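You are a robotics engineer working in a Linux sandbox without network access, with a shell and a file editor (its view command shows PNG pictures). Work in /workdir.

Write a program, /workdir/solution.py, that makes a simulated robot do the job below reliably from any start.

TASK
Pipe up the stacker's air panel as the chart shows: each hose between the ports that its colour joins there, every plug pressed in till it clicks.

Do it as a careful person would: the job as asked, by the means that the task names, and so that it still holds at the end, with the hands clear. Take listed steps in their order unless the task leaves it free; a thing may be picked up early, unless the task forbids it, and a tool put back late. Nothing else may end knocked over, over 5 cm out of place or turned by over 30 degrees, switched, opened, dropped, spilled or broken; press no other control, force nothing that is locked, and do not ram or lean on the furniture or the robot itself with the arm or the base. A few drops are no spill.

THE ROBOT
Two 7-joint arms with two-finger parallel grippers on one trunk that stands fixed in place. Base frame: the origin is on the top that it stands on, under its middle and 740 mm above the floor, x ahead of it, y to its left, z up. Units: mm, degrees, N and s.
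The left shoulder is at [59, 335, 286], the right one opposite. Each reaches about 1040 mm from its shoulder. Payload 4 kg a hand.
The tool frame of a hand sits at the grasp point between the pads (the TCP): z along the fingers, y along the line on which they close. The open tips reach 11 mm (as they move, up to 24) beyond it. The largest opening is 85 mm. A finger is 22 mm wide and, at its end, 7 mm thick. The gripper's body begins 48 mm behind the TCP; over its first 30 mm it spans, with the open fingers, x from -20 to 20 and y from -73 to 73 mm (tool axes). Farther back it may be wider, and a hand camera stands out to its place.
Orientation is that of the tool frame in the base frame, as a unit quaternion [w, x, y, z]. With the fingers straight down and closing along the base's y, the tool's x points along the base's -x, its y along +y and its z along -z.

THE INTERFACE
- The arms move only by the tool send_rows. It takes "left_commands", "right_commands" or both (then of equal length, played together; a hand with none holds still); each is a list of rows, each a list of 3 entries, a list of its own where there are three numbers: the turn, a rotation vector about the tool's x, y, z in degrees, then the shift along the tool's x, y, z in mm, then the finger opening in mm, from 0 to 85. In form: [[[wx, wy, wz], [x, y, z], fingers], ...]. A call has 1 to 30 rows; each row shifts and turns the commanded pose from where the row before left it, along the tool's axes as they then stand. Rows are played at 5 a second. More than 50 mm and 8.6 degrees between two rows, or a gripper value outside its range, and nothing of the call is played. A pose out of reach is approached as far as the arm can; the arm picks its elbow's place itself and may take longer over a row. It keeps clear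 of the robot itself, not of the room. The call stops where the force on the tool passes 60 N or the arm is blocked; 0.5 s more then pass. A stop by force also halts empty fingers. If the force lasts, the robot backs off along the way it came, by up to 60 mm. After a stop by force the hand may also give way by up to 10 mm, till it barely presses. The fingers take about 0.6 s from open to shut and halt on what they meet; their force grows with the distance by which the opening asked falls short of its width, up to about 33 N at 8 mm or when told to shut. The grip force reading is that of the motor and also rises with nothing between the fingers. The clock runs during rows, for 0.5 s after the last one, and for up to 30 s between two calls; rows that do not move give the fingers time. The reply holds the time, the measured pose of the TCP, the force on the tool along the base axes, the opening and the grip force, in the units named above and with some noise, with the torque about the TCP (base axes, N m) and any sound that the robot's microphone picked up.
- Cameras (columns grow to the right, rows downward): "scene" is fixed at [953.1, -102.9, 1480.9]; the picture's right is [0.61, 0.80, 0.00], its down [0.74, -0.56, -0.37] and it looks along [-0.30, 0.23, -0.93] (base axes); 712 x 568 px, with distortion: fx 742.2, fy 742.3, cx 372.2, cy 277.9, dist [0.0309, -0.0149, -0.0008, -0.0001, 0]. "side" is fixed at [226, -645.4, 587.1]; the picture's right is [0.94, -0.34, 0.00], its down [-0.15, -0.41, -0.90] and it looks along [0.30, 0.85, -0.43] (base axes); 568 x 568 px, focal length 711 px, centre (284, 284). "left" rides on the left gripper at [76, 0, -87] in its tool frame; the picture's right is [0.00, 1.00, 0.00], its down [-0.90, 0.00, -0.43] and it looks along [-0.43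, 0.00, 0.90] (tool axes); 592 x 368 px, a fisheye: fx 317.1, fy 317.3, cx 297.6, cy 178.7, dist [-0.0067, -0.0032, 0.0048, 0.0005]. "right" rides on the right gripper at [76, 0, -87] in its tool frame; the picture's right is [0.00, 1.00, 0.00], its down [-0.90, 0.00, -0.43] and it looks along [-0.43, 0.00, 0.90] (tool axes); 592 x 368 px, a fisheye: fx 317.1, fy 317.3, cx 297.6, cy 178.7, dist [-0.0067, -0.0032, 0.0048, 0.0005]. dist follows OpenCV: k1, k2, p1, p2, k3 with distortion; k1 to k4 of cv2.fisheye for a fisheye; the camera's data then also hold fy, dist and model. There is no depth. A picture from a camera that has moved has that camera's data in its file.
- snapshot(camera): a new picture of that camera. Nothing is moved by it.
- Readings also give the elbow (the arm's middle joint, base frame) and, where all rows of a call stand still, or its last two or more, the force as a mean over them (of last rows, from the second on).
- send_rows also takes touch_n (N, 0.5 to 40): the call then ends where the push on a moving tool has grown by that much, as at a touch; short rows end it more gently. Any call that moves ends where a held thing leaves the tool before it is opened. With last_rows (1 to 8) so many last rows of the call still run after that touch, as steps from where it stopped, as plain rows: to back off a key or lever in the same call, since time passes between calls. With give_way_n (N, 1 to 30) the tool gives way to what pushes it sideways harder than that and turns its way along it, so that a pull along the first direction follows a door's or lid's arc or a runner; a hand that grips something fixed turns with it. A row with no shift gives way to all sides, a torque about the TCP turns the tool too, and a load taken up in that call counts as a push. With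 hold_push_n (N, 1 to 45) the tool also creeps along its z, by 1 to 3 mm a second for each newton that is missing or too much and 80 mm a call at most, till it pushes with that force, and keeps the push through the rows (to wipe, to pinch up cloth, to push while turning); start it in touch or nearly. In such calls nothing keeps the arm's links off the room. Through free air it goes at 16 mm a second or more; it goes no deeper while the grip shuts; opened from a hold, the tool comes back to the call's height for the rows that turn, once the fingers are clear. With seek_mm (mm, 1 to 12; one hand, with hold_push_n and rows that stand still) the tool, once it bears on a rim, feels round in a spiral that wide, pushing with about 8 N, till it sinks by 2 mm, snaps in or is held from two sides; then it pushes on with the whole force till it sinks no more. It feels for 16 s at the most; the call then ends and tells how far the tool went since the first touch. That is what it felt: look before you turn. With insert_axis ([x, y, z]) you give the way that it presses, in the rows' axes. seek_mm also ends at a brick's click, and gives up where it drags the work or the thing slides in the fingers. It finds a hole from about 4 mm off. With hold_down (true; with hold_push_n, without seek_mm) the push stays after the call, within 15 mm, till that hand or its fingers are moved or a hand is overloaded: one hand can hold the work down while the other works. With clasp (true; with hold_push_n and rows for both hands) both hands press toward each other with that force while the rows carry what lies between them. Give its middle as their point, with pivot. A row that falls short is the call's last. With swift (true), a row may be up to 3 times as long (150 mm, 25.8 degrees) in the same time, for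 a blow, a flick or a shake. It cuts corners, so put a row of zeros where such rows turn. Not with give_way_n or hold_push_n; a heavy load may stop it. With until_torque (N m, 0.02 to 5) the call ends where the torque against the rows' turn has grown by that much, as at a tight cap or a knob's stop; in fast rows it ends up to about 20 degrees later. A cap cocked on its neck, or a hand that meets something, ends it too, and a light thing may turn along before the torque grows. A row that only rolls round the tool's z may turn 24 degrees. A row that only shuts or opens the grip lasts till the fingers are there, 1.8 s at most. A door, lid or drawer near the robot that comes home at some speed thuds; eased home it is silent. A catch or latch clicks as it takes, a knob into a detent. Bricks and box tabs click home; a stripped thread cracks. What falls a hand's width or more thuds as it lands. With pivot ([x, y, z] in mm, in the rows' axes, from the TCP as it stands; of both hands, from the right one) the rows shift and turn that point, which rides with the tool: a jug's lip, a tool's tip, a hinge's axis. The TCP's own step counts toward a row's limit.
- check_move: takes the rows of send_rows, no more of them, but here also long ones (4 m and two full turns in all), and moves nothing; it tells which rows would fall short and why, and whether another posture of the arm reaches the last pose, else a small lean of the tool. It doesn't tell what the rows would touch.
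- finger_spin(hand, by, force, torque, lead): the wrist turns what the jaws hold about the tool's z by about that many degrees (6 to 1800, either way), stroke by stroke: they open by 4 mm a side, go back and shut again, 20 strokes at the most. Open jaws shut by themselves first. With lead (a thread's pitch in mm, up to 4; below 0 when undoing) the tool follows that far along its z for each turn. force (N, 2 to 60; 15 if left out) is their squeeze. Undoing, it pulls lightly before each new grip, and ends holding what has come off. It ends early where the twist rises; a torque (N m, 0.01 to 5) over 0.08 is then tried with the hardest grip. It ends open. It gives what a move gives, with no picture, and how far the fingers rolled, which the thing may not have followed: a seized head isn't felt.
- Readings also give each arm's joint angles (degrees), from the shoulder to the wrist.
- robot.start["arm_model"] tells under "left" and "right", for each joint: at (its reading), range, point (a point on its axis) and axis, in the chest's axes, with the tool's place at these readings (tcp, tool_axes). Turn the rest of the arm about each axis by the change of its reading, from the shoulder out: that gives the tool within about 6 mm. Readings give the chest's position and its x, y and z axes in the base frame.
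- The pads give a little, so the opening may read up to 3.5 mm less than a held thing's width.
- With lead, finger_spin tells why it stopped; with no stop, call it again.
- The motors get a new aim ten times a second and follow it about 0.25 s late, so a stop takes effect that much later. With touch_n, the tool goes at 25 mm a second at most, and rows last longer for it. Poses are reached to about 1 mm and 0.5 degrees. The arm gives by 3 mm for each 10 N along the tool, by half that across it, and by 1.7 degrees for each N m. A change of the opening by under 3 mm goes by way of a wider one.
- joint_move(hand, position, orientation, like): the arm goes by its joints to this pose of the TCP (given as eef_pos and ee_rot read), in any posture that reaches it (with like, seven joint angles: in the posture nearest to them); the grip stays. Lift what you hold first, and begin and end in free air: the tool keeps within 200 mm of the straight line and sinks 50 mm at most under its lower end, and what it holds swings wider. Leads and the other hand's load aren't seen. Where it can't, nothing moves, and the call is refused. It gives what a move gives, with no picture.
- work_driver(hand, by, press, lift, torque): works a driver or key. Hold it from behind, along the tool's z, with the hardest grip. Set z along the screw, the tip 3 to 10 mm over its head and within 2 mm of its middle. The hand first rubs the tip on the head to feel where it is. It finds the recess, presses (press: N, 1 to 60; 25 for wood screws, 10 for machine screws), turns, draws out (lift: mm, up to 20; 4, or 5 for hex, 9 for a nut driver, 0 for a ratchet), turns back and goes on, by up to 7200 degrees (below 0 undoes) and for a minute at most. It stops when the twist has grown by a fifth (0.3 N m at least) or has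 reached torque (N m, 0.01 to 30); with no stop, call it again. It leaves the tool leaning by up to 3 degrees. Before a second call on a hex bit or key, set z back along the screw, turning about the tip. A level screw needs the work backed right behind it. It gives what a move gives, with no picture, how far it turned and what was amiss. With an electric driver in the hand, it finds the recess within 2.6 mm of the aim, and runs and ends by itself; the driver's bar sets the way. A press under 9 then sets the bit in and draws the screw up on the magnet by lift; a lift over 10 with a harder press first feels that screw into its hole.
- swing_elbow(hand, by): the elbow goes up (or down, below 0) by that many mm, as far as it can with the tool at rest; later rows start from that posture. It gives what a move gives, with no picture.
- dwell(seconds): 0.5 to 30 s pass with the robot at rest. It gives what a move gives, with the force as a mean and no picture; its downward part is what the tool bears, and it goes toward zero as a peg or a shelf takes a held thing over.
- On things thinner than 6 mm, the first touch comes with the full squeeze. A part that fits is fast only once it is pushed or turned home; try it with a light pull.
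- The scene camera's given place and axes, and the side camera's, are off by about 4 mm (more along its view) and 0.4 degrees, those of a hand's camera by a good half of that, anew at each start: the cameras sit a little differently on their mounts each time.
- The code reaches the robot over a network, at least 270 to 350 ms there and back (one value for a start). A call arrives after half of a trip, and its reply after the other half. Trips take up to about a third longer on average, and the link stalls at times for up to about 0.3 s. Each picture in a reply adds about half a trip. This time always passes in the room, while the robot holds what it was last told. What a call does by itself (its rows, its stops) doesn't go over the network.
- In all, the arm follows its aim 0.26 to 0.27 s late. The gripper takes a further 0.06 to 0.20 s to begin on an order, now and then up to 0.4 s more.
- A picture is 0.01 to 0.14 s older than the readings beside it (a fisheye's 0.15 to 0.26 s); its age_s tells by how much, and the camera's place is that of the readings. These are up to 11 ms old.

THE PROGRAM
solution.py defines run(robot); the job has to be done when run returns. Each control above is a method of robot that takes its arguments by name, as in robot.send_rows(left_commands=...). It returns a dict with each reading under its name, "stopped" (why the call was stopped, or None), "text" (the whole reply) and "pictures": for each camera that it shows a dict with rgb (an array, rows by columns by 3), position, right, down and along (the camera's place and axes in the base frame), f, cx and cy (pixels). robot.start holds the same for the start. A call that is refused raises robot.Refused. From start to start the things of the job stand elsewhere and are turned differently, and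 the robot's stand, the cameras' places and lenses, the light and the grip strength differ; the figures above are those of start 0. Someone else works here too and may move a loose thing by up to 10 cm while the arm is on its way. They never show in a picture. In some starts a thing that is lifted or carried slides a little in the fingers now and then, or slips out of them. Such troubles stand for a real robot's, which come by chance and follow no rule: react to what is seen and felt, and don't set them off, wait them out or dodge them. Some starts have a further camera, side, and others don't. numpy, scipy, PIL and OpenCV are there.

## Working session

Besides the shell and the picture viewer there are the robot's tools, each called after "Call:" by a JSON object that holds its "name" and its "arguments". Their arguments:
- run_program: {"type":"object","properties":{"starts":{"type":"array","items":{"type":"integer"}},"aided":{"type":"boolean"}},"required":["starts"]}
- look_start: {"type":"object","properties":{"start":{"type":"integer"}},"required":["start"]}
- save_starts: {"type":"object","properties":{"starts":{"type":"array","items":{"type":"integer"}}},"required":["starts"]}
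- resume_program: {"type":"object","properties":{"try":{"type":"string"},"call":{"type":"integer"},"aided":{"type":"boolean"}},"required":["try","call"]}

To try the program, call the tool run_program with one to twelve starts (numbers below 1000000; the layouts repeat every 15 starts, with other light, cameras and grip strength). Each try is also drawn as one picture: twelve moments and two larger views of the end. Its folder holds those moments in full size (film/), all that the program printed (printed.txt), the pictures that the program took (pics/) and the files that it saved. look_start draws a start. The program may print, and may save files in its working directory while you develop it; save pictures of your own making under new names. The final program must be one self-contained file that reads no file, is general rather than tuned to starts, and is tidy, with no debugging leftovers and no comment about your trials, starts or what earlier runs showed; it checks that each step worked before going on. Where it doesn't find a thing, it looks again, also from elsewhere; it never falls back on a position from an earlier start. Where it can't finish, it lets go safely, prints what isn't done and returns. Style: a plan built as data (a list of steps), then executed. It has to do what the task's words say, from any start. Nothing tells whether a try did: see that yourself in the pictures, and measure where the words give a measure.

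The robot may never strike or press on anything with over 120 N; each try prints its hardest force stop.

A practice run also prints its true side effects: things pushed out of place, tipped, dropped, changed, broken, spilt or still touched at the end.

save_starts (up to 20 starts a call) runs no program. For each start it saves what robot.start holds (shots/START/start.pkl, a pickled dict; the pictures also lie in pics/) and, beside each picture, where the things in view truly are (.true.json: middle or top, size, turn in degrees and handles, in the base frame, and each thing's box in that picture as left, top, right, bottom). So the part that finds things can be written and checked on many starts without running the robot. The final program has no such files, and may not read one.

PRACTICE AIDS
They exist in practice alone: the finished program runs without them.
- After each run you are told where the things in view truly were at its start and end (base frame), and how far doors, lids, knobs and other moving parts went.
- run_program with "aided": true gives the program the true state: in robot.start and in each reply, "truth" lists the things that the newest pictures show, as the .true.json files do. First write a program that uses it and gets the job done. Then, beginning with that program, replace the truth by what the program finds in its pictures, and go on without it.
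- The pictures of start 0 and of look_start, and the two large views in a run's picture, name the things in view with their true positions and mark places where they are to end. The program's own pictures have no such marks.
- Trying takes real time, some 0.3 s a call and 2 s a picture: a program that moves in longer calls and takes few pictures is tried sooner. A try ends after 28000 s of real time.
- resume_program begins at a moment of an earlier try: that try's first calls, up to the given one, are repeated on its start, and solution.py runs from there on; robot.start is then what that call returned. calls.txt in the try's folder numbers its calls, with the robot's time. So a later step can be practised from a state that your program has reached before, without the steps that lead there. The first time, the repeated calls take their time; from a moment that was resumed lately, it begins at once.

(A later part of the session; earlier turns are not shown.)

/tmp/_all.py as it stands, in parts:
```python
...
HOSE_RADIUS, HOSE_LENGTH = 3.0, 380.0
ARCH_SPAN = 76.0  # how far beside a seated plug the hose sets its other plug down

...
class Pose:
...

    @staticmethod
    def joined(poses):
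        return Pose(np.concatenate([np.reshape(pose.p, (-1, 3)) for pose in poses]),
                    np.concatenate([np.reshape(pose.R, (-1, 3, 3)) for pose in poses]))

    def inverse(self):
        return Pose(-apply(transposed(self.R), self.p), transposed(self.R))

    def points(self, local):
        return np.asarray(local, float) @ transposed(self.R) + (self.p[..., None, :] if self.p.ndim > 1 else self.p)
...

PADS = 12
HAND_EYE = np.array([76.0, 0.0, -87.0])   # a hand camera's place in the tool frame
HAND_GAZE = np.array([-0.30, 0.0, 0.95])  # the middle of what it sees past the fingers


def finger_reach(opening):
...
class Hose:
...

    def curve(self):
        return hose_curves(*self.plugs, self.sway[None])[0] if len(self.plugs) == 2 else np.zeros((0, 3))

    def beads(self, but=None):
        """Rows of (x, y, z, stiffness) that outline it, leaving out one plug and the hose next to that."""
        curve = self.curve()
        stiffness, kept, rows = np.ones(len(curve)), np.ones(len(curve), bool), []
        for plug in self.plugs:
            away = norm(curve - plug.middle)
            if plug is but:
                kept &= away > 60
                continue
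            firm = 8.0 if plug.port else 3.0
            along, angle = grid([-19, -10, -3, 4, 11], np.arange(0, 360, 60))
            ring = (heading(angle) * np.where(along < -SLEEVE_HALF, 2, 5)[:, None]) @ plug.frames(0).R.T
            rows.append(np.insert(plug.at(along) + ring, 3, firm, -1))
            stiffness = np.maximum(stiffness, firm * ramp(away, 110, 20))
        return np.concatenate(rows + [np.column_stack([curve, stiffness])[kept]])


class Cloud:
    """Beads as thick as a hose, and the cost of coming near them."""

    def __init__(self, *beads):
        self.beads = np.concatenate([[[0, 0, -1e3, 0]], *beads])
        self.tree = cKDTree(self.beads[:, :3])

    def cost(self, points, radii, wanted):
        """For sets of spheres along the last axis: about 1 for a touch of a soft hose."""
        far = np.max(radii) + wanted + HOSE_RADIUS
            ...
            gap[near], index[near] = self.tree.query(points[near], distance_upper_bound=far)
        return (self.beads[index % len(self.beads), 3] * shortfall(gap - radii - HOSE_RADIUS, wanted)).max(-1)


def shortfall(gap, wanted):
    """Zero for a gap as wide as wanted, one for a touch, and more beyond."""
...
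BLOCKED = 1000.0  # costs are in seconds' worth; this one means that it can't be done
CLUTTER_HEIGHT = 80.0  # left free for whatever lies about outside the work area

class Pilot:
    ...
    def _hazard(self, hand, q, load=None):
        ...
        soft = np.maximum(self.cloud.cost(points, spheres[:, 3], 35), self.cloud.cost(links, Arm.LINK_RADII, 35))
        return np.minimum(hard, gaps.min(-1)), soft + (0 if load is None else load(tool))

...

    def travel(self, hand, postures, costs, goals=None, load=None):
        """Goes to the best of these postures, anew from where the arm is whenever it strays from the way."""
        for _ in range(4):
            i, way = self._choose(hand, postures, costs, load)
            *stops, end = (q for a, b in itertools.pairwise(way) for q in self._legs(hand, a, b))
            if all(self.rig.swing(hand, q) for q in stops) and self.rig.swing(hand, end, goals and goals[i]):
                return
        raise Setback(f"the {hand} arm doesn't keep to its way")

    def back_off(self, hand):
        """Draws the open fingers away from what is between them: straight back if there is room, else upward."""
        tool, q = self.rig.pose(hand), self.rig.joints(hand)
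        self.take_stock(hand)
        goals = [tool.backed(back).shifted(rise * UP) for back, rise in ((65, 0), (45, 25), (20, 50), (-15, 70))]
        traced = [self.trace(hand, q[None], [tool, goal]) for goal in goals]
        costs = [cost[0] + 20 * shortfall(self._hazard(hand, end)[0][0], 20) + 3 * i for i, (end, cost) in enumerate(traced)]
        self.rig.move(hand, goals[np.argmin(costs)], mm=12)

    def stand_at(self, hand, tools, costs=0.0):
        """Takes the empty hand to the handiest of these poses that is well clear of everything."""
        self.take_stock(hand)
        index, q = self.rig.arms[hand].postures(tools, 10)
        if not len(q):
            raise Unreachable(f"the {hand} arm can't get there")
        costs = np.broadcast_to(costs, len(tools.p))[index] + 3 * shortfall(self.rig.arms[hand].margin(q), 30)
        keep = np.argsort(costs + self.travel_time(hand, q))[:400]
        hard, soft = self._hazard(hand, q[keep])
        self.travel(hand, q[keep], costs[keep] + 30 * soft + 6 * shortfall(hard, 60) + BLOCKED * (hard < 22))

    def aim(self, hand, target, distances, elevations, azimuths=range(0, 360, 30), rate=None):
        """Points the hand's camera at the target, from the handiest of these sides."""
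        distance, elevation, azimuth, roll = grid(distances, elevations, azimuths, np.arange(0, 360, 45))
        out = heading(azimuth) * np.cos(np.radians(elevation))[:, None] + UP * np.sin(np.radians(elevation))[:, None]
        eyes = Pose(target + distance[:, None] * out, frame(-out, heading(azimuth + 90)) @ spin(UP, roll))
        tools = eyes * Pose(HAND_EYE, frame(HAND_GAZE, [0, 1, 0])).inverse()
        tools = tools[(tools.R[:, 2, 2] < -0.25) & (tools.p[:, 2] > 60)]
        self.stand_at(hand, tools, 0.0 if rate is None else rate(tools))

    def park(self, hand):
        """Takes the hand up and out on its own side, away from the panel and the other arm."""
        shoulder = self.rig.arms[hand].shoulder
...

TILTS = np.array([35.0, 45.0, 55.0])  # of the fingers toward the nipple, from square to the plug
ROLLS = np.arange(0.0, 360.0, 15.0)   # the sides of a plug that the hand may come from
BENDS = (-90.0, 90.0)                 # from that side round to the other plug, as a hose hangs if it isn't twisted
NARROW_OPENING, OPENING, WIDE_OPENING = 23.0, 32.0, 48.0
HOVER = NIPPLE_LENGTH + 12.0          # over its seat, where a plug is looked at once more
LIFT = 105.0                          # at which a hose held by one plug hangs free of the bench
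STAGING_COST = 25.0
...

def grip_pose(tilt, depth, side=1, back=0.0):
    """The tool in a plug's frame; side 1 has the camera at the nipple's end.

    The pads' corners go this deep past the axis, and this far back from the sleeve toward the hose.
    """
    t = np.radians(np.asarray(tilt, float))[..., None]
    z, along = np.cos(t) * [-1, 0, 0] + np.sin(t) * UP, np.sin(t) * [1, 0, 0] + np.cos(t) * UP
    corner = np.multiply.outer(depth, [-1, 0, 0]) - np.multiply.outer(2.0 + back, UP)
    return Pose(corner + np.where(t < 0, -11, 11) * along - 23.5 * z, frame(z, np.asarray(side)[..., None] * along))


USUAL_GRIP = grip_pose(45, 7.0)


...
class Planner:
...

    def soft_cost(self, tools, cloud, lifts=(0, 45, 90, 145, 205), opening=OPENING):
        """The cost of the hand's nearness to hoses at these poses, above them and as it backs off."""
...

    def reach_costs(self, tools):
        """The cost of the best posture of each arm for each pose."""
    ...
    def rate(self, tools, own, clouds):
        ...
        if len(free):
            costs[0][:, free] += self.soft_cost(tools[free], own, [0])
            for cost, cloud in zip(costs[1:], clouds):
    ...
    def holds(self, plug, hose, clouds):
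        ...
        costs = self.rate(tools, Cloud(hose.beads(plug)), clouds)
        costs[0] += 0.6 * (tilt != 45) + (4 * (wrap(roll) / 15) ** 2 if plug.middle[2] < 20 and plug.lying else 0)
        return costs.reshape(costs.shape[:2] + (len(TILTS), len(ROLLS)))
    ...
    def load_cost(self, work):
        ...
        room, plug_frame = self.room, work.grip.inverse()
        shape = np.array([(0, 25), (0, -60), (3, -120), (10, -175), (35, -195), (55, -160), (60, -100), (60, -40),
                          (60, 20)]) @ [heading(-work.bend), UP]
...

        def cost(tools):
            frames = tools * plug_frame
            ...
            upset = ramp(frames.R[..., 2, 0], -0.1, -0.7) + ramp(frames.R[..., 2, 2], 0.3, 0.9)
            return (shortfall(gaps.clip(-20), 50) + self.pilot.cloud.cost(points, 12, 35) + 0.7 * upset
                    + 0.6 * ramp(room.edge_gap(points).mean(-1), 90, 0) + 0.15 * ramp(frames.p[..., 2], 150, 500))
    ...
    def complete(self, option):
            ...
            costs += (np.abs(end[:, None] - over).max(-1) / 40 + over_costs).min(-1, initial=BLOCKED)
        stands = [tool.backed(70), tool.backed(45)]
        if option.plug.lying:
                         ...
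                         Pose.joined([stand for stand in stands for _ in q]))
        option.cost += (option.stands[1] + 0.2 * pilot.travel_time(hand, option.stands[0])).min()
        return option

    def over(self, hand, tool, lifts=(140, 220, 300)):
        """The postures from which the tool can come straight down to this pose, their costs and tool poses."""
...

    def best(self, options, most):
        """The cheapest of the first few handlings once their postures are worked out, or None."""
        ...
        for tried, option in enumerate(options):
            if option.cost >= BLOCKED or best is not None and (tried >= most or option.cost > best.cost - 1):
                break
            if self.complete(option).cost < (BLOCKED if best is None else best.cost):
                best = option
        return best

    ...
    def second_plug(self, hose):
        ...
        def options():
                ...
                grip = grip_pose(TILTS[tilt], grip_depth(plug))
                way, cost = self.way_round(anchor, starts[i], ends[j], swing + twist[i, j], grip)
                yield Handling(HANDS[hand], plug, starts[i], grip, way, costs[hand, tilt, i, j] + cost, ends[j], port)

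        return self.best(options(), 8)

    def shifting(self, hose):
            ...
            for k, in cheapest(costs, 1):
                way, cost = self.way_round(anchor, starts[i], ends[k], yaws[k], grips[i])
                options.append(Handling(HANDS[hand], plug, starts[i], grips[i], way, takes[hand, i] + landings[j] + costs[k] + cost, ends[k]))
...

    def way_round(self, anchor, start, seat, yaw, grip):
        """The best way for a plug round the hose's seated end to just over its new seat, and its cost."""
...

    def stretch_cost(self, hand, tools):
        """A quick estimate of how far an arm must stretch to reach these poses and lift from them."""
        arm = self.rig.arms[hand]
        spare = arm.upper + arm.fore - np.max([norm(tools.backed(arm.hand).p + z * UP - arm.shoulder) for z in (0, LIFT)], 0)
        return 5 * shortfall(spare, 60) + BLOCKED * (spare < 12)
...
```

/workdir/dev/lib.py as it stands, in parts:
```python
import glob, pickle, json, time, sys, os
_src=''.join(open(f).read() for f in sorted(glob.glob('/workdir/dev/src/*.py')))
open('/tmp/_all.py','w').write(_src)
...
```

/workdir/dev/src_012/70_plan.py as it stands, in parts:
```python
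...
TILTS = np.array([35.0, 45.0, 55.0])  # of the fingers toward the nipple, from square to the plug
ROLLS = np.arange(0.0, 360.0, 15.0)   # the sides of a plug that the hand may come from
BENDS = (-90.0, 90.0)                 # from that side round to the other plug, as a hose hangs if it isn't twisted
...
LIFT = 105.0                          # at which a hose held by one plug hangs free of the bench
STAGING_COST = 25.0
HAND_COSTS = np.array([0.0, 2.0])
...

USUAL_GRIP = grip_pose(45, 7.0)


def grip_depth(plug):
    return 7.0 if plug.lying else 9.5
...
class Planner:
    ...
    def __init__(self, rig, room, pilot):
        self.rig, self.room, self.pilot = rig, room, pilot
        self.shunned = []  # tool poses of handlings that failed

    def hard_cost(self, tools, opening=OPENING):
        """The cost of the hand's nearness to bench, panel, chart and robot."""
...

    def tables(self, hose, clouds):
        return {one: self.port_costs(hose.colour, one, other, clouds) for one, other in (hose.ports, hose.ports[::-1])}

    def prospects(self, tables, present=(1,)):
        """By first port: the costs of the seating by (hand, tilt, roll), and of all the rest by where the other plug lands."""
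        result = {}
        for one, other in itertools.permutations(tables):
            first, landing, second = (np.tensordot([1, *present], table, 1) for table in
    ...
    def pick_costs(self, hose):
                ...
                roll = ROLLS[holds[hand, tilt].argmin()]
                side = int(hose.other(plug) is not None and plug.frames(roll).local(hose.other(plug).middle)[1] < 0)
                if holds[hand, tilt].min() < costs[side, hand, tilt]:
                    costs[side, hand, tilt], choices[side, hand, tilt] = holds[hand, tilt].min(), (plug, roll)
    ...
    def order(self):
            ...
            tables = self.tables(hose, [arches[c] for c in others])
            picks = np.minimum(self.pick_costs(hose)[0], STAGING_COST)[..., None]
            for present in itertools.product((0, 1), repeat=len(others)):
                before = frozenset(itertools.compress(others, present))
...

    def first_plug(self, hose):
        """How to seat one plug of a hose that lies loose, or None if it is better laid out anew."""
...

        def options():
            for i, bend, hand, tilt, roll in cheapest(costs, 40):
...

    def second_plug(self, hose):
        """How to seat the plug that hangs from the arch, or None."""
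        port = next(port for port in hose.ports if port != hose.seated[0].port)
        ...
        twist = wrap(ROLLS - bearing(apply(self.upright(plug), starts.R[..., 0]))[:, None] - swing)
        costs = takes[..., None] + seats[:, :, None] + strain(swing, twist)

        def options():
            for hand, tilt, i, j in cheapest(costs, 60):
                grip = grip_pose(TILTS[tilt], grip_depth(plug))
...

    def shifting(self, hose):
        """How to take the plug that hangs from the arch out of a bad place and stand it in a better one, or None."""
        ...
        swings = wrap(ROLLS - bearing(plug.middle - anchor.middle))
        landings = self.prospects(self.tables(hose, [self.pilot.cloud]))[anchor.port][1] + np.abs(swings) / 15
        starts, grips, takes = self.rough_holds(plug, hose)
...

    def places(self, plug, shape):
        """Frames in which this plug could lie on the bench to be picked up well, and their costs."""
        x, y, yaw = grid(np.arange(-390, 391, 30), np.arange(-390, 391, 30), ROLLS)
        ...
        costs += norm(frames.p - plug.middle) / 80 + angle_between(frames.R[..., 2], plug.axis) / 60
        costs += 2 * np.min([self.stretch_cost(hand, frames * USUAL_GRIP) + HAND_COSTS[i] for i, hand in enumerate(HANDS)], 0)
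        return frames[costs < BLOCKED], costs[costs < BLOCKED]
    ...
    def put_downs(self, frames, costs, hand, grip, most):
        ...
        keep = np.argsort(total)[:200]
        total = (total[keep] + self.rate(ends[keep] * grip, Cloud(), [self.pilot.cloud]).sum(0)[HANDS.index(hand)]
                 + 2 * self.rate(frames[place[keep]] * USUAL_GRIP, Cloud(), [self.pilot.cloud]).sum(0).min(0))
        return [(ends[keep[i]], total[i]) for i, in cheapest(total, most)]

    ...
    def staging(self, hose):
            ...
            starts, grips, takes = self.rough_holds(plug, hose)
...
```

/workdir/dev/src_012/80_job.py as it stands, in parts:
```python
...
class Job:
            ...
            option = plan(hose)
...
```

```bash
cd /workdir/dev; cat > ed1.py <<'E'
import re
def sub(f,a,b,n=1):
    p='/workdir/dev/src/'+f+'.py'; s=open(p).read(); assert s.count(a)>=1,(f,a[:60]); assert n==0 or s.count(a)==n,(f,a[:60],s.count(a)); open(p,'w').write(s.replace(a,b))
def between(f,a,b,new):
    p='/workdir/dev/src/'+f+'.py'; s=open(p).read(); i=s.index(a); j=s.index(b,i) if b else len(s); open(p,'w').write(s[:i]+new+s[j:])
E
cat > e2.py <<'E'
from ed1 import *
sub('05_things','ARCH_SPAN = 76.0','ARCH_SPAN = 73.0')
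sub('20_arm','''PADS = 12
''','''PADS = 12
HAND_HULL = np.unique(ConvexHull([(x, side * y, z) for side in (1, -1) for xs, y, zs in (
    ((-11, 11), 24, (22,)), ((-15, 15), 73, (-42, -78)), ((102,), 14, (-86, -112)), ((73,), 47, (-135, -167)),
    ((-52,), 22, (-82,)), ((-52, 52), 42, (-350,))) for x in xs for z in zs]).equations.round(6), axis=0)
''')
between('30_room','    def curve(self):','class Cloud:','''    def curve(self):
        """Points along it; only up from its port if it has one and the other plug is unknown."""
        if len(self.plugs) == 2:
            return hose_curves(*self.plugs, self.sway[None])[0]
        return self.seated[0].at(-np.arange(22, 180, 8)) if self.seated else np.zeros((0, 3))

    def beads(self, but=None):
        """Rows of (x, y, z, stiffness, berth) that outline it, leaving out one plug and the hose next to that.

        The berth is the room to leave round a hose that is plugged in, and below zero for other beads.
        """
        curve = self.curve()
        stiffness, kept, rows = np.ones(len(curve)), np.ones(len(curve), bool), []
        berth = np.full(len(curve), -1.0 if not self.seated else 0.0 if but else 20.0 if len(self.plugs) == 2 else 90.0)
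        for plug in self.plugs:
            away = norm(curve - plug.middle)
            if plug is but:
                kept &= away > 60
                continue
            firm = 8.0 if plug.port else 3.0
            along, angle = grid([-19, -10, -3, 4, 11], np.arange(0, 360, 60))
            ring = (heading(angle) * np.where(along < -SLEEVE_HALF, 2, 5)[:, None]) @ plug.frames(0).R.T
            rows.append(np.hstack([plug.at(along) + ring, np.tile([firm, -1.0], (len(ring), 1))]))
            stiffness = np.maximum(stiffness, firm * ramp(away, 75, 20))
            berth *= 0.3 + 0.7 * ramp(away, 40, 150)
        return np.concatenate(rows + [np.column_stack([curve, stiffness, berth])[kept], np.zeros((0, 5))])


''')
sub('30_room','''[[[0, 0, -1e3, 0]], *beads])
        self.tree = cKDTree(self.beads[:, :3])
''','''[[[0, 0, -1e3, 0, 0]], *beads])
        self.tree = cKDTree(self.beads[:, :3])
        self.arches = np.float32(self.beads[self.beads[:, 4] >= 0][::2])
''')
sub('30_room','''def shortfall(gap, wanted):''','''    def clearance(self, tools):
        """How far the hand's hull stays outside the berths of the hoses that are plugged in."""
        normals = np.float32(HAND_HULL[:, :3] @ transposed(tools.R))
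        offsets = np.float32(HAND_HULL[:, 3] - apply(normals, tools.p))
        return ((normals @ self.arches[:, :3].T + offsets[..., None]).max(-2) - self.arches[:, 4]).min(-1)


def snag_cost(clearance):
    """A hose that the hand only brushes slides off again; one that gets deep in may catch and pull its plugs out."""
    return np.maximum(0, -clearance / 16) ** 3


def shortfall(gap, wanted):''')
sub('30_room','''.max(-1)


    def clearance''','''.max(-1)

    def clearance''')

sub('65_route','''        return np.minimum(hard, gaps.min(-1)), soft + (0 if load is None else load(tool))''',
'''        soft += snag_cost(self.cloud.clearance(tool) - CLEAR - 6)
        return np.minimum(hard, gaps.min(-1)), soft + (0 if load is None else load(tool))''')
sub('65_route','''CLUTTER_HEIGHT = 80.0''','''CLEAR = 15.0  # the clearance from the hoses beyond which the hand may move without feeling its way
CLUTTER_HEIGHT = 80.0''')
between('65_route','    def travel(self','    def stand_at','''    def travel(self, hand, postures, costs, goals=None, load=None):
        """Goes to the best of these postures, anew from where the arm is whenever it strays from the way."""
        if load is None and self.cloud.clearance(self.rig.pose(hand)) < 0:
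            self.back_off(hand)
        for _ in range(4):
            i, way = self._choose(hand, postures, costs, load)
            *stops, end = (q for a, b in itertools.pairwise(way) for q in self._legs(hand, a, b))
            if all(self._leg(hand, q) for q in stops) and self._leg(hand, end, goals and goals[i]):
                return
        raise Setback(f"the {hand} arm doesn't keep to its way")

    def _leg(self, hand, q, goal=None):
        """One move by the joints; if something stops it, the arm goes back rather than pull at it."""
        start = self.rig.joints(hand)
        try:
            return self.rig.swing(hand, q, goal)
        except Setback:
            with contextlib.suppress(Setback):
                self.rig.swing(hand, start)
            if self.rig.opening[hand] > 0:
                self.back_off(hand)
            raise

    @staticmethod
    def exits(tool, cloud):
        """Straight ways from between the hoses out into the open: where each ends, and its cost."""
        back, ahead = -tool.R[:, 2], tool.R[:, 0]
        for cost, way in ((0, back), (0.7, back + 0.6 * ahead), (1.5, back + 1.5 * UP), (3, UP), (5, UP - 0.3 * back)):
            poses = tool.shifted(np.arange(10, 251, 20)[:, None] * unit(way))
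            clearance = cloud.clearance(poses)
            last = 3 + np.minimum(clearance[3:], CLEAR).argmax()
            cost += snag_cost(clearance[1:last + 1].min()) + 4 * shortfall(clearance[last], CLEAR) + last / 6
            yield poses[last], cost + BLOCKED * (unit(way)[2] < 0.2)

    def back_off(self, hand):
        """Feels the open hand's way out into the open, trying another way where it meets something."""
        tool, q = self.rig.pose(hand), self.rig.joints(hand)
        self.take_stock(hand)
        rated = []
        for goal, cost in self.exits(tool, self.cloud):
            end, strain = self.trace(hand, q[None], [tool, goal])
            rated.append((cost + strain[0] + 20 * shortfall(self._hazard(hand, end)[0][0], 20), goal))
        for _, goal in sorted(rated, key=lambda found: found[0])[:4]:
            self.rig.move(hand, goal, mm=10, touch_n=7)
            if norm(self.rig.pose(hand).p - goal.p) < 15:
                return
            self.rig.move(hand, tool.toward(self.rig.pose(hand), 0.25), mm=10, touch_n=10)

''')
sub('65_route','''        self.travel(hand, q[keep], costs[keep] + 30 * soft + 6 * shortfall(hard, 60) + BLOCKED * (hard < 22))''',
'''        self.travel(hand, q[keep], costs[keep] + 40 * soft + 6 * shortfall(hard, 60) + BLOCKED * (hard < 22))''')
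sub('65_route','''        self.take_stock(hand)
        index, q = self.rig.arms[hand].postures(tools, 10)
''','''        self.take_stock(hand)
        costs = costs + BLOCKED * (self.cloud.clearance(tools) < CLEAR)
        index, q = self.rig.arms[hand].postures(tools, 10)
''')
sub('65_route','costs = np.broadcast_to(costs, len(tools.p))[index] + 3','costs = costs[index] + 3')

sub('70_plan','TILTS = np.array([35.0, 45.0, 55.0])  # of','TILTS = np.arange(35.0, 76.0, 10.0)   # of')
sub('70_plan','BENDS = (-90.0, 90.0)  ','BENDS = (-102.0, 102.0)')
sub('70_plan','LIFT = 105.0 ','LIFT = 125.0 ')
between('70_plan','def grip_pose','USUAL_GRIP','''def grip_pose(tilt, depth, side=1, back=0.0):
    """The tool in a plug's frame; side 1 has the camera at the nipple's end.

    The pads' tips go this deep past the axis and stay 4 mm short of the port, or that much farther back.
    """
    t = np.radians(np.asarray(tilt, float))[..., None]
    z, along = np.cos(t) * [-1, 0, 0] + np.sin(t) * UP, np.sin(t) * [1, 0, 0] + np.cos(t) * UP
    place = np.where(t < 0, -2.0, SLEEVE_HALF - 4 - 22 * np.cos(t)).clip(-9) - np.asarray(back)[..., None]
    corner = np.multiply.outer(depth, [-1, 0, 0]) + place * UP
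    return Pose(corner + np.where(t < 0, -11, 11) * along - 23.5 * z, frame(z, np.asarray(side)[..., None] * along))


''')
between('70_plan','    def soft_cost','    def reach_costs','''    @staticmethod
    def soft_cost(tools, cloud, lifts=(45, 90, 145, 205)):
        """The cost of the hand's nearness to hoses at these poses, as it backs off, and above them."""
        spheres = hand_spheres(OPENING)
        ways = [tools.backed(back) for back in (0, 35, 70)] + [tools.shifted(lift * UP) for lift in lifts]
        touch = np.max([cloud.cost(way.points(spheres[:, :3]), spheres[:, 3], 14).clip(0, 30) for way in ways[:4]], 0)
        return touch + snag_cost(np.min([cloud.clearance(way) for way in ways], 0))

''')
sub('70_plan','self.soft_cost(tools[free], own, [0])','self.soft_cost(tools[free], own, [])')
sub('70_plan','costs[0] += 0.6 * (tilt != 45) +','costs[0] += np.abs(tilt - 52) / 12 +')
between('70_plan','        shape = np.array([(0, 25), (0, -60)','        def cost(tools)','''        shape = np.array([(0, 25), (0, -60), (3, -120), (10, -175), (35, -195), (55, -160), (65, -100), (72, -40),
                          (76, 20)]) @ [heading(-work.bend), UP]
        droop = np.array([0, 5, 15, 30, 55, 80, 100, 110, 115])[:, None] * UP

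''')
sub('70_plan','self.pilot.cloud.cost(points, 12, 35) + 0.7','self.pilot.cloud.cost(points, 20, 35) + 0.7')
between('70_plan','        stands = [tool.backed(70)','        option.cost += (option.stands[1]','''        else:
            leaving = self.ways_out(hand, end, option.way[-1] * option.grip, pilot.cloud)[1]
            costs += leaving.reshape(-1, len(q)).min(0) / 2
        stands, coming, tools = self.ways_out(hand, q, tool, self.room.cloud())
        option.stands = stands, np.resize(costs, len(coming)) + coming / 2 + BLOCKED * (coming >= BLOCKED), tools
''')
between('70_plan','    def over(self','    def best(','''    def ways_out(self, hand, q, tool, cloud):
        """The postures out in the open to which these lead in a straight line, their costs and tool poses."""
        exits = list(self.pilot.exits(tool, cloud))
        traced = [self.pilot.trace(hand, q, [tool, end]) for end, _ in exits]
        return (np.concatenate([ends for ends, _ in traced]),
                np.concatenate([strain + cost for (_, strain), (_, cost) in zip(traced, exits)]),
                Pose.joined([end for end, _ in exits for _ in q]))

    def over(self, hand, tool, lifts=(150, 220, 300)):
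        """The postures from which the tool can come straight down to this pose, their costs and tool poses."""
        q = self.rig.arms[hand].postures(Pose.joined([tool]))[1]
        if not len(q):
            return q, np.zeros(0), tool
        tools, postures, costs = [tool], [q], [np.zeros(len(q))]
        for lift in lifts:
            tools.append(tool.shifted(lift * UP))
            q, cost = self.pilot.trace(hand, q, tools[-2:])
            postures.append(q)
            costs.append(np.maximum(cost, costs[-1]))
        costs[1] = costs[1] + 6
        return np.concatenate(postures[1:]), np.concatenate(costs[1:]), Pose.joined([t for t in tools[1:] for _ in q])

''')
between('70_plan','    def way_round','    @staticmethod\n    def shape','''    def way_round(self, hand, anchor, start, seat, yaw, grip):
        """The best way for a plug round the hose's seated end to just over its new seat, and its cost."""
        share, spheres, others = np.linspace(0, 1, 7), hand_spheres(16), self.pilot.cloud
        own = Cloud(Hose(anchor.colour, [anchor]).beads(anchor), Hose(anchor.colour, [anchor]).beads()[:30])
        out = [(pose.p - anchor.middle) * [1, 1, 0] for pose in (start, seat)]
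        angle = bearing(out[0]) + share * wrap(bearing(out[1]) - bearing(out[0]))
        tipped = turn(ramp(share, -0.1, 0.6)[:, None] * turn_of(turn(-yaw * UP) @ seat.R @ start.R.T)) @ start.R
        best = (None, np.inf)
        for height, bulge, haste in zip(*grid([115, 160, 205, 245, 280], [0, -25, 45, 90], [1, 0.45, 2.2])):
            radius = norm(out[0]) + share * (norm(out[1]) - norm(out[0])) + bulge * np.sin(np.pi * share)
            level = np.maximum(height * np.array([0.85, 1, 1, 1, 1, 1, 0.85]), max(start.p[2], seat.p[2]) + 40)
            taut = np.hypot(radius, 1.25 * (level - anchor.middle[2])).max()
            cost = 15 * ramp(taut, 240, 320) ** 2 + height / 200 + abs(bulge) / 200 + 0.5 * (haste != 1)
            if taut > 320 or cost > best[1]:
                continue
            places = anchor.middle * [1, 1, 0] + radius[:, None] * heading(angle) + level[:, None] * UP
            way = [Pose(p, R) for p, R in zip(places, spin(UP, yaw * share ** haste) @ tipped)] + [seat.shifted(HOVER * UP)]
            frames = steps_through([start, *way], 22, 15)[1:]
            tools = frames * grip
            points = tools.points(spheres[:, :3])
            touch = (2 * others.cost(frames.points([[0, 0, s] for s in (20, 0, -25, -60)]), 7, 25)
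                     + sum(cloud.cost(points, spheres[:, 3], 14) + snag_cost(cloud.clearance(tools)) for cloud in (others, own)))
            cost += touch.max() + self.hard_cost(tools[2:], 16).max() + self.stretch_cost(hand, tools, 0).max()
            best = min(best, (way, cost), key=lambda found: found[1])
        return best

''')
sub('70_plan','self.way_round(anchor, starts[i], ends[j]','self.way_round(HANDS[hand], anchor, starts[i], ends[j]')
sub('70_plan','self.way_round(anchor, starts[i], ends[k]','self.way_round(HANDS[hand], anchor, starts[i], ends[k]')
sub('70_plan','def stretch_cost(self, hand, tools):','def stretch_cost(self, hand, tools, lift=LIFT):')
sub('70_plan','for z in (0, LIFT)], 0)','for z in (0, lift)], 0)')
sub('70_plan','''            if option.cost >= BLOCKED or best is not None and (tried >= most or option.cost > best.cost - 1):
                break
            if self.complete(option).cost < (BLOCKED if best is None else best.cost):
                best = option
''','''            limit = BLOCKED if best is None else best.cost
            if best is not None and tried >= most:
                break
            if option.cost < limit - 1 and self.complete(option).cost < limit:
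                best = option
''')
sub('70_plan','''        return self.best(options(), 8)''','''        return self.best(options(), 14)''')
E
python e2.py; python -c "
from lib import *
print(len(HAND_HULL))"; cat > t11.py <<'E'
from t10 import *
def clear(pl,o):
    t=(o.start*o.grip); e=o.end*o.grip; c=pl.room.cloud(o.plug.colour)
    f=lambda t:min(99,c.clearance(Pose.joined([t.backed(b) for b in (0,35,70)]+[t.shifted(z*UP) for z in (45,90,145,205)])).min())
    return f"({f(t):.0f},{f(e):.0f})"
for s in map(int,sys.argv[1:]):
    f,rig,room,pilot,pl,ch=setup(s); t0=time.time()
    known = [room.panel.points([(x, y, 0) for x in PANEL_BLOCKS[0, :2] for y in PANEL_BLOCKS[0, 2:4]]),room.chart.points([[-CHART_HALF_WIDTH, 0, 0], [CHART_HALF_WIDTH, 0, 0]])]
    room.claim(np.concatenate(known + [hose.curve() for hose in room.hoses.values()]))
    yaw=bearing(room.panel.R[:,0]); pilot.park('right'); pilot.park('left')
    def show(o):
        if o is None: return 'None'
        tilt=90-angle_between(o.grip.R[:,2],UP)
        return f"{o.hand[0]} {o.cost:.0f} t{tilt:.0f} "+((f"" if o.prospects else f"{wrap(bearing(o.start.R[:,0])-yaw):.0f}>")+f"{o.port}@{wrap(bearing(o.end.R[:,0])-yaw):.0f}"+(f" land {wrap(bearing(o.end.R[:,0])+o.bend-yaw):.0f}" if o.prospects else f" top {max(w.p[2] for w in o.way):.0f}")+' '+clear(pl,o) if o.port else f"stage{room.panel.local(o.end.p)[:2].round()}")
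    order=pl.order(); print('start',s,'%.0fs'%(time.time()-t0))
    for col in order:
        hose=room.hoses[col]; o=pl.first_plug(hose); out=[]
        for _ in range(3):
          if o is None:
            o=pl.staging(hose); out.append(show(o))
            if o is not None:
                moved=Pose(o.end.p*[1,1,0]+8*UP,frame(o.end.R[:,2]*[1,1,0],UP))*o.plug.frames(0).inverse(); hose.plugs=[Plug(col,moved.points(p.middle),moved.R@p.axis,1.) for p in hose.plugs]
                o=pl.first_plug(hose)
        out.append(show(o))
        if o is not None:
            hose.plugs=pl.hanging(room.seated(col,o.port),bearing(o.end.R[:,0])+o.bend).plugs; hose.plugs[1].match=1
            out.append(show(pl.second_plug(hose)))
        print('  ',col,' | '.join(out))
        room.hoses[col]=Hose(col,[room.seated(col,p) for p in JO[col]],JO[col])
    print('   %.0fs'%(time.time()-t0))
E
export OMP_NUM_THREADS=1 OPENBLAS_NUM_THREADS=1; (python t11.py 4 0 > a.txt 2>&1 &  python t11.py 2 7 > b.txt 2>&1; wait); cat a.txt b.txt
```

```text
31
start 4 24s
   black l 19 t35 D@135 land 33 (99,99) | l 5 t55 90>UP@180 top 115 (99,99)
   red l 21 t-30 stage[-180.  -93.] | l 35 t35 C@-150 land 108 (69,8) | l 12 t55 180>DOWN@120 top 245 (-15,-9)
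   yellow r 10 t55 IN@-150 land -48 (99,99) | l 3 t55 -150>B@-150 top 115 (85,20)
   green l 19 t55 A@-120 land 138 (87,5) | l 13 t65 -165>OUT@105 top 245 (-9,-2)
   blue l 7 t55 AIR@-150 land -48 (99,80) | l 6 t55 -135>P@-105 top 115 (69,4)
   115s
start 0 28s
   green l 8 t55 A@30 land 132 (99,99) | l 3 t55 60>OUT@15 top 115 (99,99)
   black l 12 t-30 stage[178. 242.] | l 15 t45 UP@60 land -42 (88,25) | l 5 t55 -90>D@-135 top 115 (17,16)
   red l 16 t-15 stage[198. 209.] | l 19 t45 DOWN@60 land -42 (-11,34) | l 41 t75 -90>C@-120 top 245 (-14,-5)
   yellow l 11 t55 IN@-150 land -48 (99,50) | l 21 t55 -135>B@-105 top 245 (1,-11)
   blue l 7 t55 AIR@-150 land -48 (99,80) | l 4 t55 -135>P@-105 top 115 (68,4)
   145s
start 2 19s
   yellow r 21 t35 IN@-135 land -33 (99,99) | l 4 t55 -60>B@-75 top 115 (99,99)
   green l 18 t55 OUT@-15 land -117 (99,-8) | l 8 t55 -120>A@-90 top 115 (-17,-5)
   blue l 7 t55 AIR@-150 land -48 (99,80) | l 3 t55 -135>P@-90 top 115 (69,-2)
   black l 21 t35 D@-90 land 12 (99,35) | l 8 t55 -90>UP@15 top 115 (83,37)
   red l 19 t35 DOWN@30 land -72 (85,40) | l 5 t55 -30>C@-90 top 160 (3,-2)
   84s
start 7 33s
   green l 9 t55 A@30 land 132 (99,99) | l 3 t55 60>OUT@15 top 115 (99,99)
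   black l 4 t-15 stage[219. 164.] | l 10 t55 UP@60 land -42 (80,29) | l 5 t55 -90>D@-135 top 115 (17,16)
   red l 8 t-45 stage[-170.  -91.] | l 21 t45 DOWN@45 land -57 (11,39) | l 35 t75 -75>C@-120 top 245 (-18,-5)
   yellow r 14 t55 IN@-150 land -48 (99,50) | l 24 t65 -135>B@-90 top 245 (-4,-5)
   blue l 7 t55 AIR@-150 land -48 (99,80) | l 5 t55 -135>P@-105 top 115 (68,4)
   150s
```

```bash
cd /workdir/dev; cat > t22.py <<'E'
from t10 import *
s=int(sys.argv[1]); f,rig,room,pilot,pl,ch=setup(s); yaw=bearing(room.panel.R[:,0])
idx=np.argsort(wrap(ROLLS-yaw)); f2=lambda v:' '.join('  -' if x>=99 else '%3.0f'%x for x in v[idx])
print(' '*10,' '.join('%3.0f'%(x/10) for x in wrap(ROLLS-yaw)[idx]))
for spec in sys.argv[2:]:
  col,oth=spec.split(':'); oth=[c for c in JO if c[:3] in oth.split(',')]
  for c in JO: room.hoses[c]=Hose(c,[room.seated(c,p) for p in JO[c]] if c in oth else [],JO[c])
  pilot.take_stock(carried=col)
  T=pl.tables(room.hoses[col],[pilot.cloud]); P=pl.prospects(T); print(spec)
  for port in T:
    first,land,second=T[port]
    print(f'{port:4} first',f2(first.sum(0)[:,:3].min((0,1)))); print(f'{port:4} secnd',f2(second.sum(0).min((0,1))))
    print(f'{port:4} lrisk',f2(pl.landing_costs(port))); print(f'{port:4} ltake',f2(at_angles(land.sum(0).min((1,2,3)).clip(0,100),ROLLS))); print(f'{port:4} finis',f2(P[port][1]))
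E
python t22.py 4 red:bla black:red
```

```text
           -17 -15 -14 -12 -11  -9  -8  -6  -5  -3  -2  -0   1   3   4   6   7   9  10  12  13  15  16  18
red:bla
C    first   0   0   0   1   -   -   -   -   -   -   -   -   -  57  44  38  55   -   -  36  10   2   0   0
C    secnd   0   0   0   1   3  10  23  33  42  55  77   -  65  57  45  59   -   -  95  36  10   2   0   0
C    lrisk  20   8   0   0   0   0   0   0   0   7  16  15  16  11  17  20  20  20  20  20  20  20  20  20
C    ltake   0   0   0   0   0   0   0   0   1  50   -  54   9  54   -  54   7   5   2   1   0   0   0   0
C    finis  28  21  18  24  31  23  16  12   9  61   -  70  27  67   -  74  28  27  25  24  23  23  24  26
DOWN first   -  83  59  82   -  80   -   -   -   -   -   -   -   1   1   6  11   -   7   2   4  15  39  95
DOWN secnd   -  83  61   -   -  64  19   7   7   7   5   3   2   1   1   2   3   3   2   2   4  15  25  49
DOWN lrisk  19   5   2  10  16  15   1   0   0   0   0   0   0   0   0   0   1   1   0   0   0   4  19  20
DOWN ltake  25  25  26  63   -  53   6   4   3   3   4   5   6   8   9  10  11  10   9   7   5  10  16  20
DOWN finis  45  31  29  74   -  72  16  12  10  10   9  13  17  23  28  35  43  36  28  20  13  21  39  43
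black:red
D    first  25  23  23  20   -   -   -   -   -   -   -   -   -   -   3  11  37   -   -  53  49  44  40  32
D    secnd  25  23  23  20  23   -   -   -   -   -   -   -   9   6   3  11  37  99   -   -  59  44  40  32
D    lrisk  20   8   0   0   0   0   0   0   0   0   0   0   0   0   0   0   6  20  20  20  20  20  20  20
D    ltake   7   4   0   0   0   0   0   1   1   1   0   0   0   0   1   4   7   9  10   7   4   6   7   7
D    finis  29  15   5   9  12  19  26  26  26  18  11   7   4   3   3   6  14  29  31  28  25  27  28  29
UP   first   0   0   0   0   1  17  80   -   -   -   -   -  41  15   4   3   6   7   3   1   1   1   1   0
UP   secnd   0   0   0   0   1  18  66   -   -   -   -  52  22  13   4   2   2   2   1   1   1   1   1   0
UP   lrisk  19   5   2  10  16  17  16  11   2   4  19  20  19   5   0   0   0   0   0   0   0   4  19  20
UP   ltake   0   0   0  50   -   -   -  59  17  20  23  20  17  12   7   7   7   5   2   2   2   1   0   0
UP   finis  27  12   8  63   -   -   -  79  39  37  47  46  43  24  14  17  21  24  28  28  27  25  32  30
```

```bash
cd /workdir/dev; cat > e3.py <<'E'
from ed1 import *
sub('70_plan','STAGING_COST = 25.0','STAGING_COST = 14.0                   # of laying a hose out anew before it is picked up')
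sub('70_plan','''                side = int(hose.other(plug) is not None and plug.frames(roll).local(hose.other(plug).middle)[1] < 0)
''','''                side = hose.side(plug)
''')
sub('30_room','''    def curve(self):''','''    def side(self, plug):
        """1 if the hose turns right as it leaves this lying plug, seen from the nipple and from above; else 0."""
        return int(len(self.plugs) == 2 and plug.frames(0).local(self.other(plug).middle)[1] < 0)

    def curve(self):''')
between('70_plan','    def first_plug(self','        def options():','''    def first_plug(self, hose, fussy):
        """How to seat one plug of a hose that lies loose; None if it can't be or, when fussy, is better laid out anew."""
        self.pilot.take_stock(carried=hose.colour)
        prospects = self.prospects(self.tables(hose, [self.pilot.cloud]))
        picks, choices = self.pick_costs(hose)
        seatings = self.seating_costs(prospects)
        costs = seatings + picks[..., None]
        costs[costs > seatings[..., :PICK_TILTS, :].min() + (STAGING_COST if fussy else 60)] = BLOCKED

''')
sub('70_plan','ROLLS = np.arange(0.0, 360.0, 15.0)','PICK_TILTS = 3                        # of these, so many suit a plug that lies on the bench\nROLLS = np.arange(0.0, 360.0, 15.0)')
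sub('70_plan','''            picks = np.minimum(self.pick_costs(hose)[0], STAGING_COST)[..., None]
''','''            picks = np.minimum(self.pick_costs(hose)[0], STAGING_COST + BLOCKED * (TILTS > TILTS[PICK_TILTS - 1]))[..., None]
''')
sub('70_plan','''    def second_plug(self, hose):
        """How to seat the plug that hangs from the arch, or None."""''','''    def second_plug(self, hose, fussy):
        """How to seat the plug that hangs from the arch; None if it can't be or, when fussy, is better stood elsewhere."""''')
sub('70_plan','''        costs = takes[..., None] + seats[:, :, None] + strain(swing, twist)
''','''        costs = takes[..., None] + seats[:, :, None] + strain(swing, twist)
        if fussy and costs.min() > self.finish_costs(hose).min() + takes.min().clip(0, 5) + 2 * STAGING_COST:
            return None
''')
sub('70_plan','''    def shifting(self, hose):''','''    def finish_costs(self, hose):
        """The cost of seating a hose's second plug, by the compass angle at which it would stand from the first."""
        return self.prospects(self.tables(hose, [self.pilot.cloud]))[hose.seated[0].port][1]

    def shifting(self, hose):''')
sub('70_plan','landings = self.prospects(self.tables(hose, [self.pilot.cloud]))[anchor.port][1] + np.abs','landings = self.finish_costs(hose) + np.abs')
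sub('70_plan','''    def places(self, plug, shape):
        """Frames in which this plug could lie on the bench to be picked up well, and their costs."""''','''    def wishes(self, hose, plug):
        """The best ways to pick a loose hose up: the hand, the tool's pose in this plug's frame and the cost of the rest."""
        costs = self.seating_costs(self.prospects(self.tables(hose, [self.pilot.cloud]))).min((0, 4))[..., :PICK_TILTS]
        wishes = []
        for end in hose.plugs:
            place = plug.frames(0).inverse() * end.frames(0)
            place = Pose(place.p * [0, 1, 1], frame(place.R[:, 2] * [0, 1, 1], [1, 0, 0]))
            wishes += [(HANDS[hand], place * grip_pose(TILTS[tilt], 7.0), costs[hose.side(end), hand, tilt])
                       for hand, tilt in np.ndindex(costs.shape[1:])]
        wishes.sort(key=lambda wish: wish[2])
        return [wish for wish in wishes[:6] if wish[2] < wishes[0][2] + 20]

    def places(self, plug, shape, wishes):
        """Frames in which this plug could lie on the bench to be picked up well, and their costs."""''')
between('70_plan','        costs += 2 * np.min([self.stretch_cost','    def stretch_cost','''        rest = np.array([cost + 2 * self.stretch_cost(hand, frames * tool) for hand, tool, cost in wishes])
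        keep = np.argsort(costs + rest.min(0))[:400]
        frames, costs = frames[keep], costs[keep] + np.min(
            [cost + 2 * self.rate(frames[keep] * tool, Cloud(), [self.pilot.cloud]).sum(0)[HANDS.index(hand)] + stretch[keep] - cost
             for (hand, tool, cost), stretch in zip(wishes, rest)], 0)
        return frames[costs < BLOCKED], costs[costs < BLOCKED]

''')
sub('70_plan','''            [cost + 2 * self.rate(frames[keep] * tool, Cloud(), [self.pilot.cloud]).sum(0)[HANDS.index(hand)] + stretch[keep] - cost
             for (hand, tool, cost), stretch in zip(wishes, rest)], 0)''','''            [cost[keep] + 2 * self.rate(frames[keep] * tool, Cloud(), [self.pilot.cloud]).sum(0)[HANDS.index(hand)]
             for (hand, tool, _), cost in zip(wishes, rest)], 0)''')
sub('70_plan','''        total = (total[keep] + self.rate(ends[keep] * grip, Cloud(), [self.pilot.cloud]).sum(0)[HANDS.index(hand)]
                 + 2 * self.rate(frames[place[keep]] * USUAL_GRIP, Cloud(), [self.pilot.cloud]).sum(0).min(0))
''','''        total = total[keep] + self.rate(ends[keep] * grip, Cloud(), [self.pilot.cloud]).sum(0)[HANDS.index(hand)]
''')
sub('70_plan','''USUAL_GRIP = grip_pose(45, 7.0)


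''','')
sub('70_plan','frames, costs = self.places(plug, shape)','frames, costs = self.places(plug, shape, self.wishes(hose, plug))')
sub('70_plan','''    def tables(self, hose, clouds):
        return {one: self.port_costs(hose.colour, one, other, clouds) for one, other in (hose.ports, hose.ports[::-1])}
''','''    def tables(self, hose, clouds):
        """The port costs for both of a hose's ports; they are kept while the hoses in the way stay as they are."""
        key = (hose.colour, len(self.shunned), *(cloud.arches.tobytes() for cloud in clouds))
        if key not in self.kept:
            self.kept[key] = {one: self.port_costs(hose.colour, one, other, clouds) for one, other in (hose.ports, hose.ports[::-1])}
        return self.kept[key]
''')
sub('70_plan','''        self.shunned = []  # tool poses of handlings that failed
''','''        self.shunned = []  # tool poses of handlings that failed
        self.kept = {}
''')
sub('80_job','''self.planner.places(work.plug, shape), self.hand''','''self.planner.places(work.plug, shape, self.planner.wishes(hose, work.plug)), self.hand''')
sub('80_job','option = plan(hose)','option = plan(hose, fussy=attempt < 2)')
sub('80_job','''            if move is None:
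                break
''','''            if move is None:
                option = option or plan(hose, fussy=False)
                break
''')
E
python e3.py; sed -i 's/o=pl.first_plug(hose); out=\[\]/o=pl.first_plug(hose,True); out=[]/; s/o=pl.first_plug(hose)$/o=pl.first_plug(hose,_<1)/; s/pl.second_plug(hose)/pl.second_plug(hose,True)/' t11.py
export OMP_NUM_THREADS=1 OPENBLAS_NUM_THREADS=1; (python -m cProfile -o p.prof t11.py 4 > a.txt 2>&1 &  python t11.py 0 > b.txt 2>&1; wait); cat a.txt b.txt; python -c "
import pstats; pstats.Stats('p.prof').sort_stats('cumtime').print_stats(32)" | grep _all | awk '{print $1,$2,$4,$6}' | sed 's/.tmp._all.py//' | tr '\n' ';'
```

```text
start 4 27s
   black l 19 t35 D@135 land 33 (99,99) | l 5 t55 90>UP@180 top 115 (99,99)
   red l 27 t-30 stage[-159. -115.] | l 19 t35 C@-150 land -48 (37,8) | l 60 t75 -150>DOWN@-30 top 115 (5,-2)
   yellow r 10 t55 IN@-150 land -48 (99,99) | l 3 t55 -150>B@-150 top 115 (85,20)
   green l 19 t55 A@-120 land 138 (87,5) | l 13 t65 -165>OUT@105 top 245 (-9,-2)
   blue l 7 t55 AIR@-150 land -48 (99,80) | l 6 t55 -135>P@-105 top 115 (69,4)
   141s
start 0 25s
   green l 8 t55 A@30 land 132 (99,99) | l 3 t55 60>OUT@15 top 115 (99,99)
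   black l 21 t-15 stage[221. 221.] | l 14 t55 UP@60 land -42 (85,29) | l 5 t55 -90>D@-135 top 115 (17,16)
   red l 25 t-15 stage[198. 209.] | l 19 t45 DOWN@60 land -42 (-11,34) | l 41 t75 -90>C@-120 top 245 (-14,-5)
   yellow l 11 t55 IN@-150 land -48 (99,50) | l 21 t55 -135>B@-105 top 245 (1,-11)
   blue l 7 t55 AIR@-150 land -48 (99,80) | l 4 t55 -135>P@-105 top 115 (68,4)
   131s
12 0.002 80.598 :1666(best);5 0.001 70.830 :1716(second_plug);4410 3.764 56.866 :298(follow);336 0.079 55.835 :1488(rate);22044 19.022 53.586 :277(chain);312 0.022 49.891 :1502(holds);18 0.001 48.107 :1571(tables);20 0.020 48.107 :1556(port_costs);68 0.011 45.693 :1624(complete);702 0.099 43.496 :1220(trace);336 0.033 42.621 :1480(reach_costs);107 0.005 34.866 :1730(options);102 0.702 34.822 :1760(way_round);6 0.000 33.461 :1677(first_plug);765 1.024 32.532 :321(postures);113 0.013 30.543 :1644(ways_out);170836 10.301 30.149 :223(spin);1 0.003 26.549 :1608(order);4384 0.181 23.843 :1212(posture_cost);4390 0.539 21.906 :1202(link_gaps);4071 0.794 18.657 :187(steps_through);55604 4.315 14.578 :122(turn_of);8529 0.275 13.954 :570(far_gap);18275 9.101 12.676 :467(cost);4390 0.684 11.268 :289(links);411025 1.072 11.216 :78(norm);1056 0.093 10.393 :1472(soft_cost);
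```

```bash
cd /workdir/dev; cat > t36.py <<'E'
from t10 import *
s=int(sys.argv[1]); f,rig,room,pilot,pl,ch=setup(s); yaw=bearing(room.panel.R[:,0]); pilot.park('right'); pilot.park('left')
def clear(pl,o):
    t=(o.start*o.grip); e=o.end*o.grip; c=pl.room.cloud(o.plug.colour)
    f=lambda t:min(99,c.clearance(Pose.joined([t.backed(b) for b in (0,35,70)]+[t.shifted(z*UP) for z in (45,90,145,205)])).min())
    return f"({f(t):.0f},{f(e):.0f})"
for spec in sys.argv[2:]:
  col,oth,port,ls=spec.split(':'); oth=[c for c in JO if c[:3] in oth.split(',')]
  for c in JO: room.hoses[c]=Hose(c,[room.seated(c,p) for p in JO[c]] if c in oth else [],JO[c])
  hose=room.hoses[col]; out=[]
  for l in map(int,ls.split(',')):
    hose.plugs=pl.hanging(room.seated(col,port),yaw+l).plugs; hose.plugs[1].match=1
    o=pl.second_plug(hose,False)
    out.append(f"{l}: "+('None' if o is None else f"c{o.cost:.0f} t{90-angle_between(o.grip.R[:,2],UP):.0f} {wrap(bearing(o.start.R[:,0])-yaw):.0f}>{wrap(bearing(o.end.R[:,0])-yaw):.0f} top{max(w.p[2] for w in o.way):.0f} {clear(pl,o)}"))
  print(s,col,port,' | '.join(out),flush=True)
E
export OMP_NUM_THREADS=1 OPENBLAS_NUM_THREADS=1; A="black:red:D:0,30,-120 black:red:UP:-135,90 red:bla:C:-105,-75 red:bla:DOWN:-45,15,120"; (python t36.py 4 $A > a.txt 2>&1 &  python t36.py 0 $A > b.txt 2>&1; wait); cat a.txt b.txt
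```

```text
4 black D 0: c11 t55 75>180 top160 (15,49) | 30: c8 t55 75>180 top205 (-5,49) | -120: c14 t55 -150>120 top115 (25,39)
4 black UP -135: c548 t65 -75>45 top245 (-13,-27) | 90: c48 t55 -165>60 top160 (64,-35)
4 red C -105: None | -75: c543 t65 180>-60 top115 (18,-15)
4 red DOWN -45: None | 15: None | 120: c25 t65 150>-135 top115 (3,11)
0 black D 0: c13 t55 90>-165 top115 (-11,39) | 30: c12 t55 75>-180 top160 (-5,49) | -120: c12 t55 -165>60 top115 (13,-7)
0 black UP -135: c40 t65 -90>45 top205 (7,-28) | 90: c49 t65 -180>45 top115 (74,-28)
0 red C -105: None | -75: None
0 red DOWN -45: c39 t75 -90>-120 top245 (-17,-5) | 15: c51 t55 -90>-165 top160 (3,5) | 120: c21 t65 45>-165 top205 (60,5)
```

```bash
cd /workdir/runs; for r in 012_*; do echo -n "$r $(grep real $r/printed.txt) sim $(grep -o ' t=[0-9]*' $r/log.txt | tail -1) "; python3 - <<E
import re
s=open('$r/log.txt').read()
print('calls real',sum(map(int,re.findall(r' real (\d+)',s))),'looks',len(re.findall(r' look ',s)),'cpu in gaps',sum(min(30,int(x)) for x in re.findall(r' cpu (\d+)',s)))
E
done; nproc
```

```text
012_start16 real 3905 s, cpu 388 s sim  t=1392 calls real 2730 looks 130 cpu in gaps 372
012_start17 real 3533 s, cpu 299 s sim  t=1053 calls real 2518 looks 100 cpu in gaps 291
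012_start18 real 3458 s, cpu 270 s sim  t=1018 calls real 2486 looks 98 cpu in gaps 250
012_start19 real 3625 s, cpu 300 s sim  t=1068 calls real 2624 looks 106 cpu in gaps 280
012_start20 real 4524 s, cpu 404 s sim  t=1416 calls real 3266 looks 132 cpu in gaps 386
012_start22 real 2997 s, cpu 247 s sim  t=975 calls real 2117 looks 93 cpu in gaps 233
012_start23 real 3729 s, cpu 309 s sim  t=1216 calls real 2664 looks 111 cpu in gaps 295
012_start25 real 5292 s, cpu 676 s sim  t=1875 calls real 3803 looks 145 cpu in gaps 586
012_start26 real 4149 s, cpu 378 s sim  t=1308 calls real 2883 looks 130 cpu in gaps 355
012_start27 real 3531 s, cpu 305 s sim  t=1114 calls real 2448 looks 108 cpu in gaps 281
012_start28 real 2945 s, cpu 210 s sim  t=924 calls real 2099 looks 91 cpu in gaps 201
012_start29 real 3581 s, cpu 211 s sim  t=1046 calls real 2738 looks 92 cpu in gaps 205
2
```

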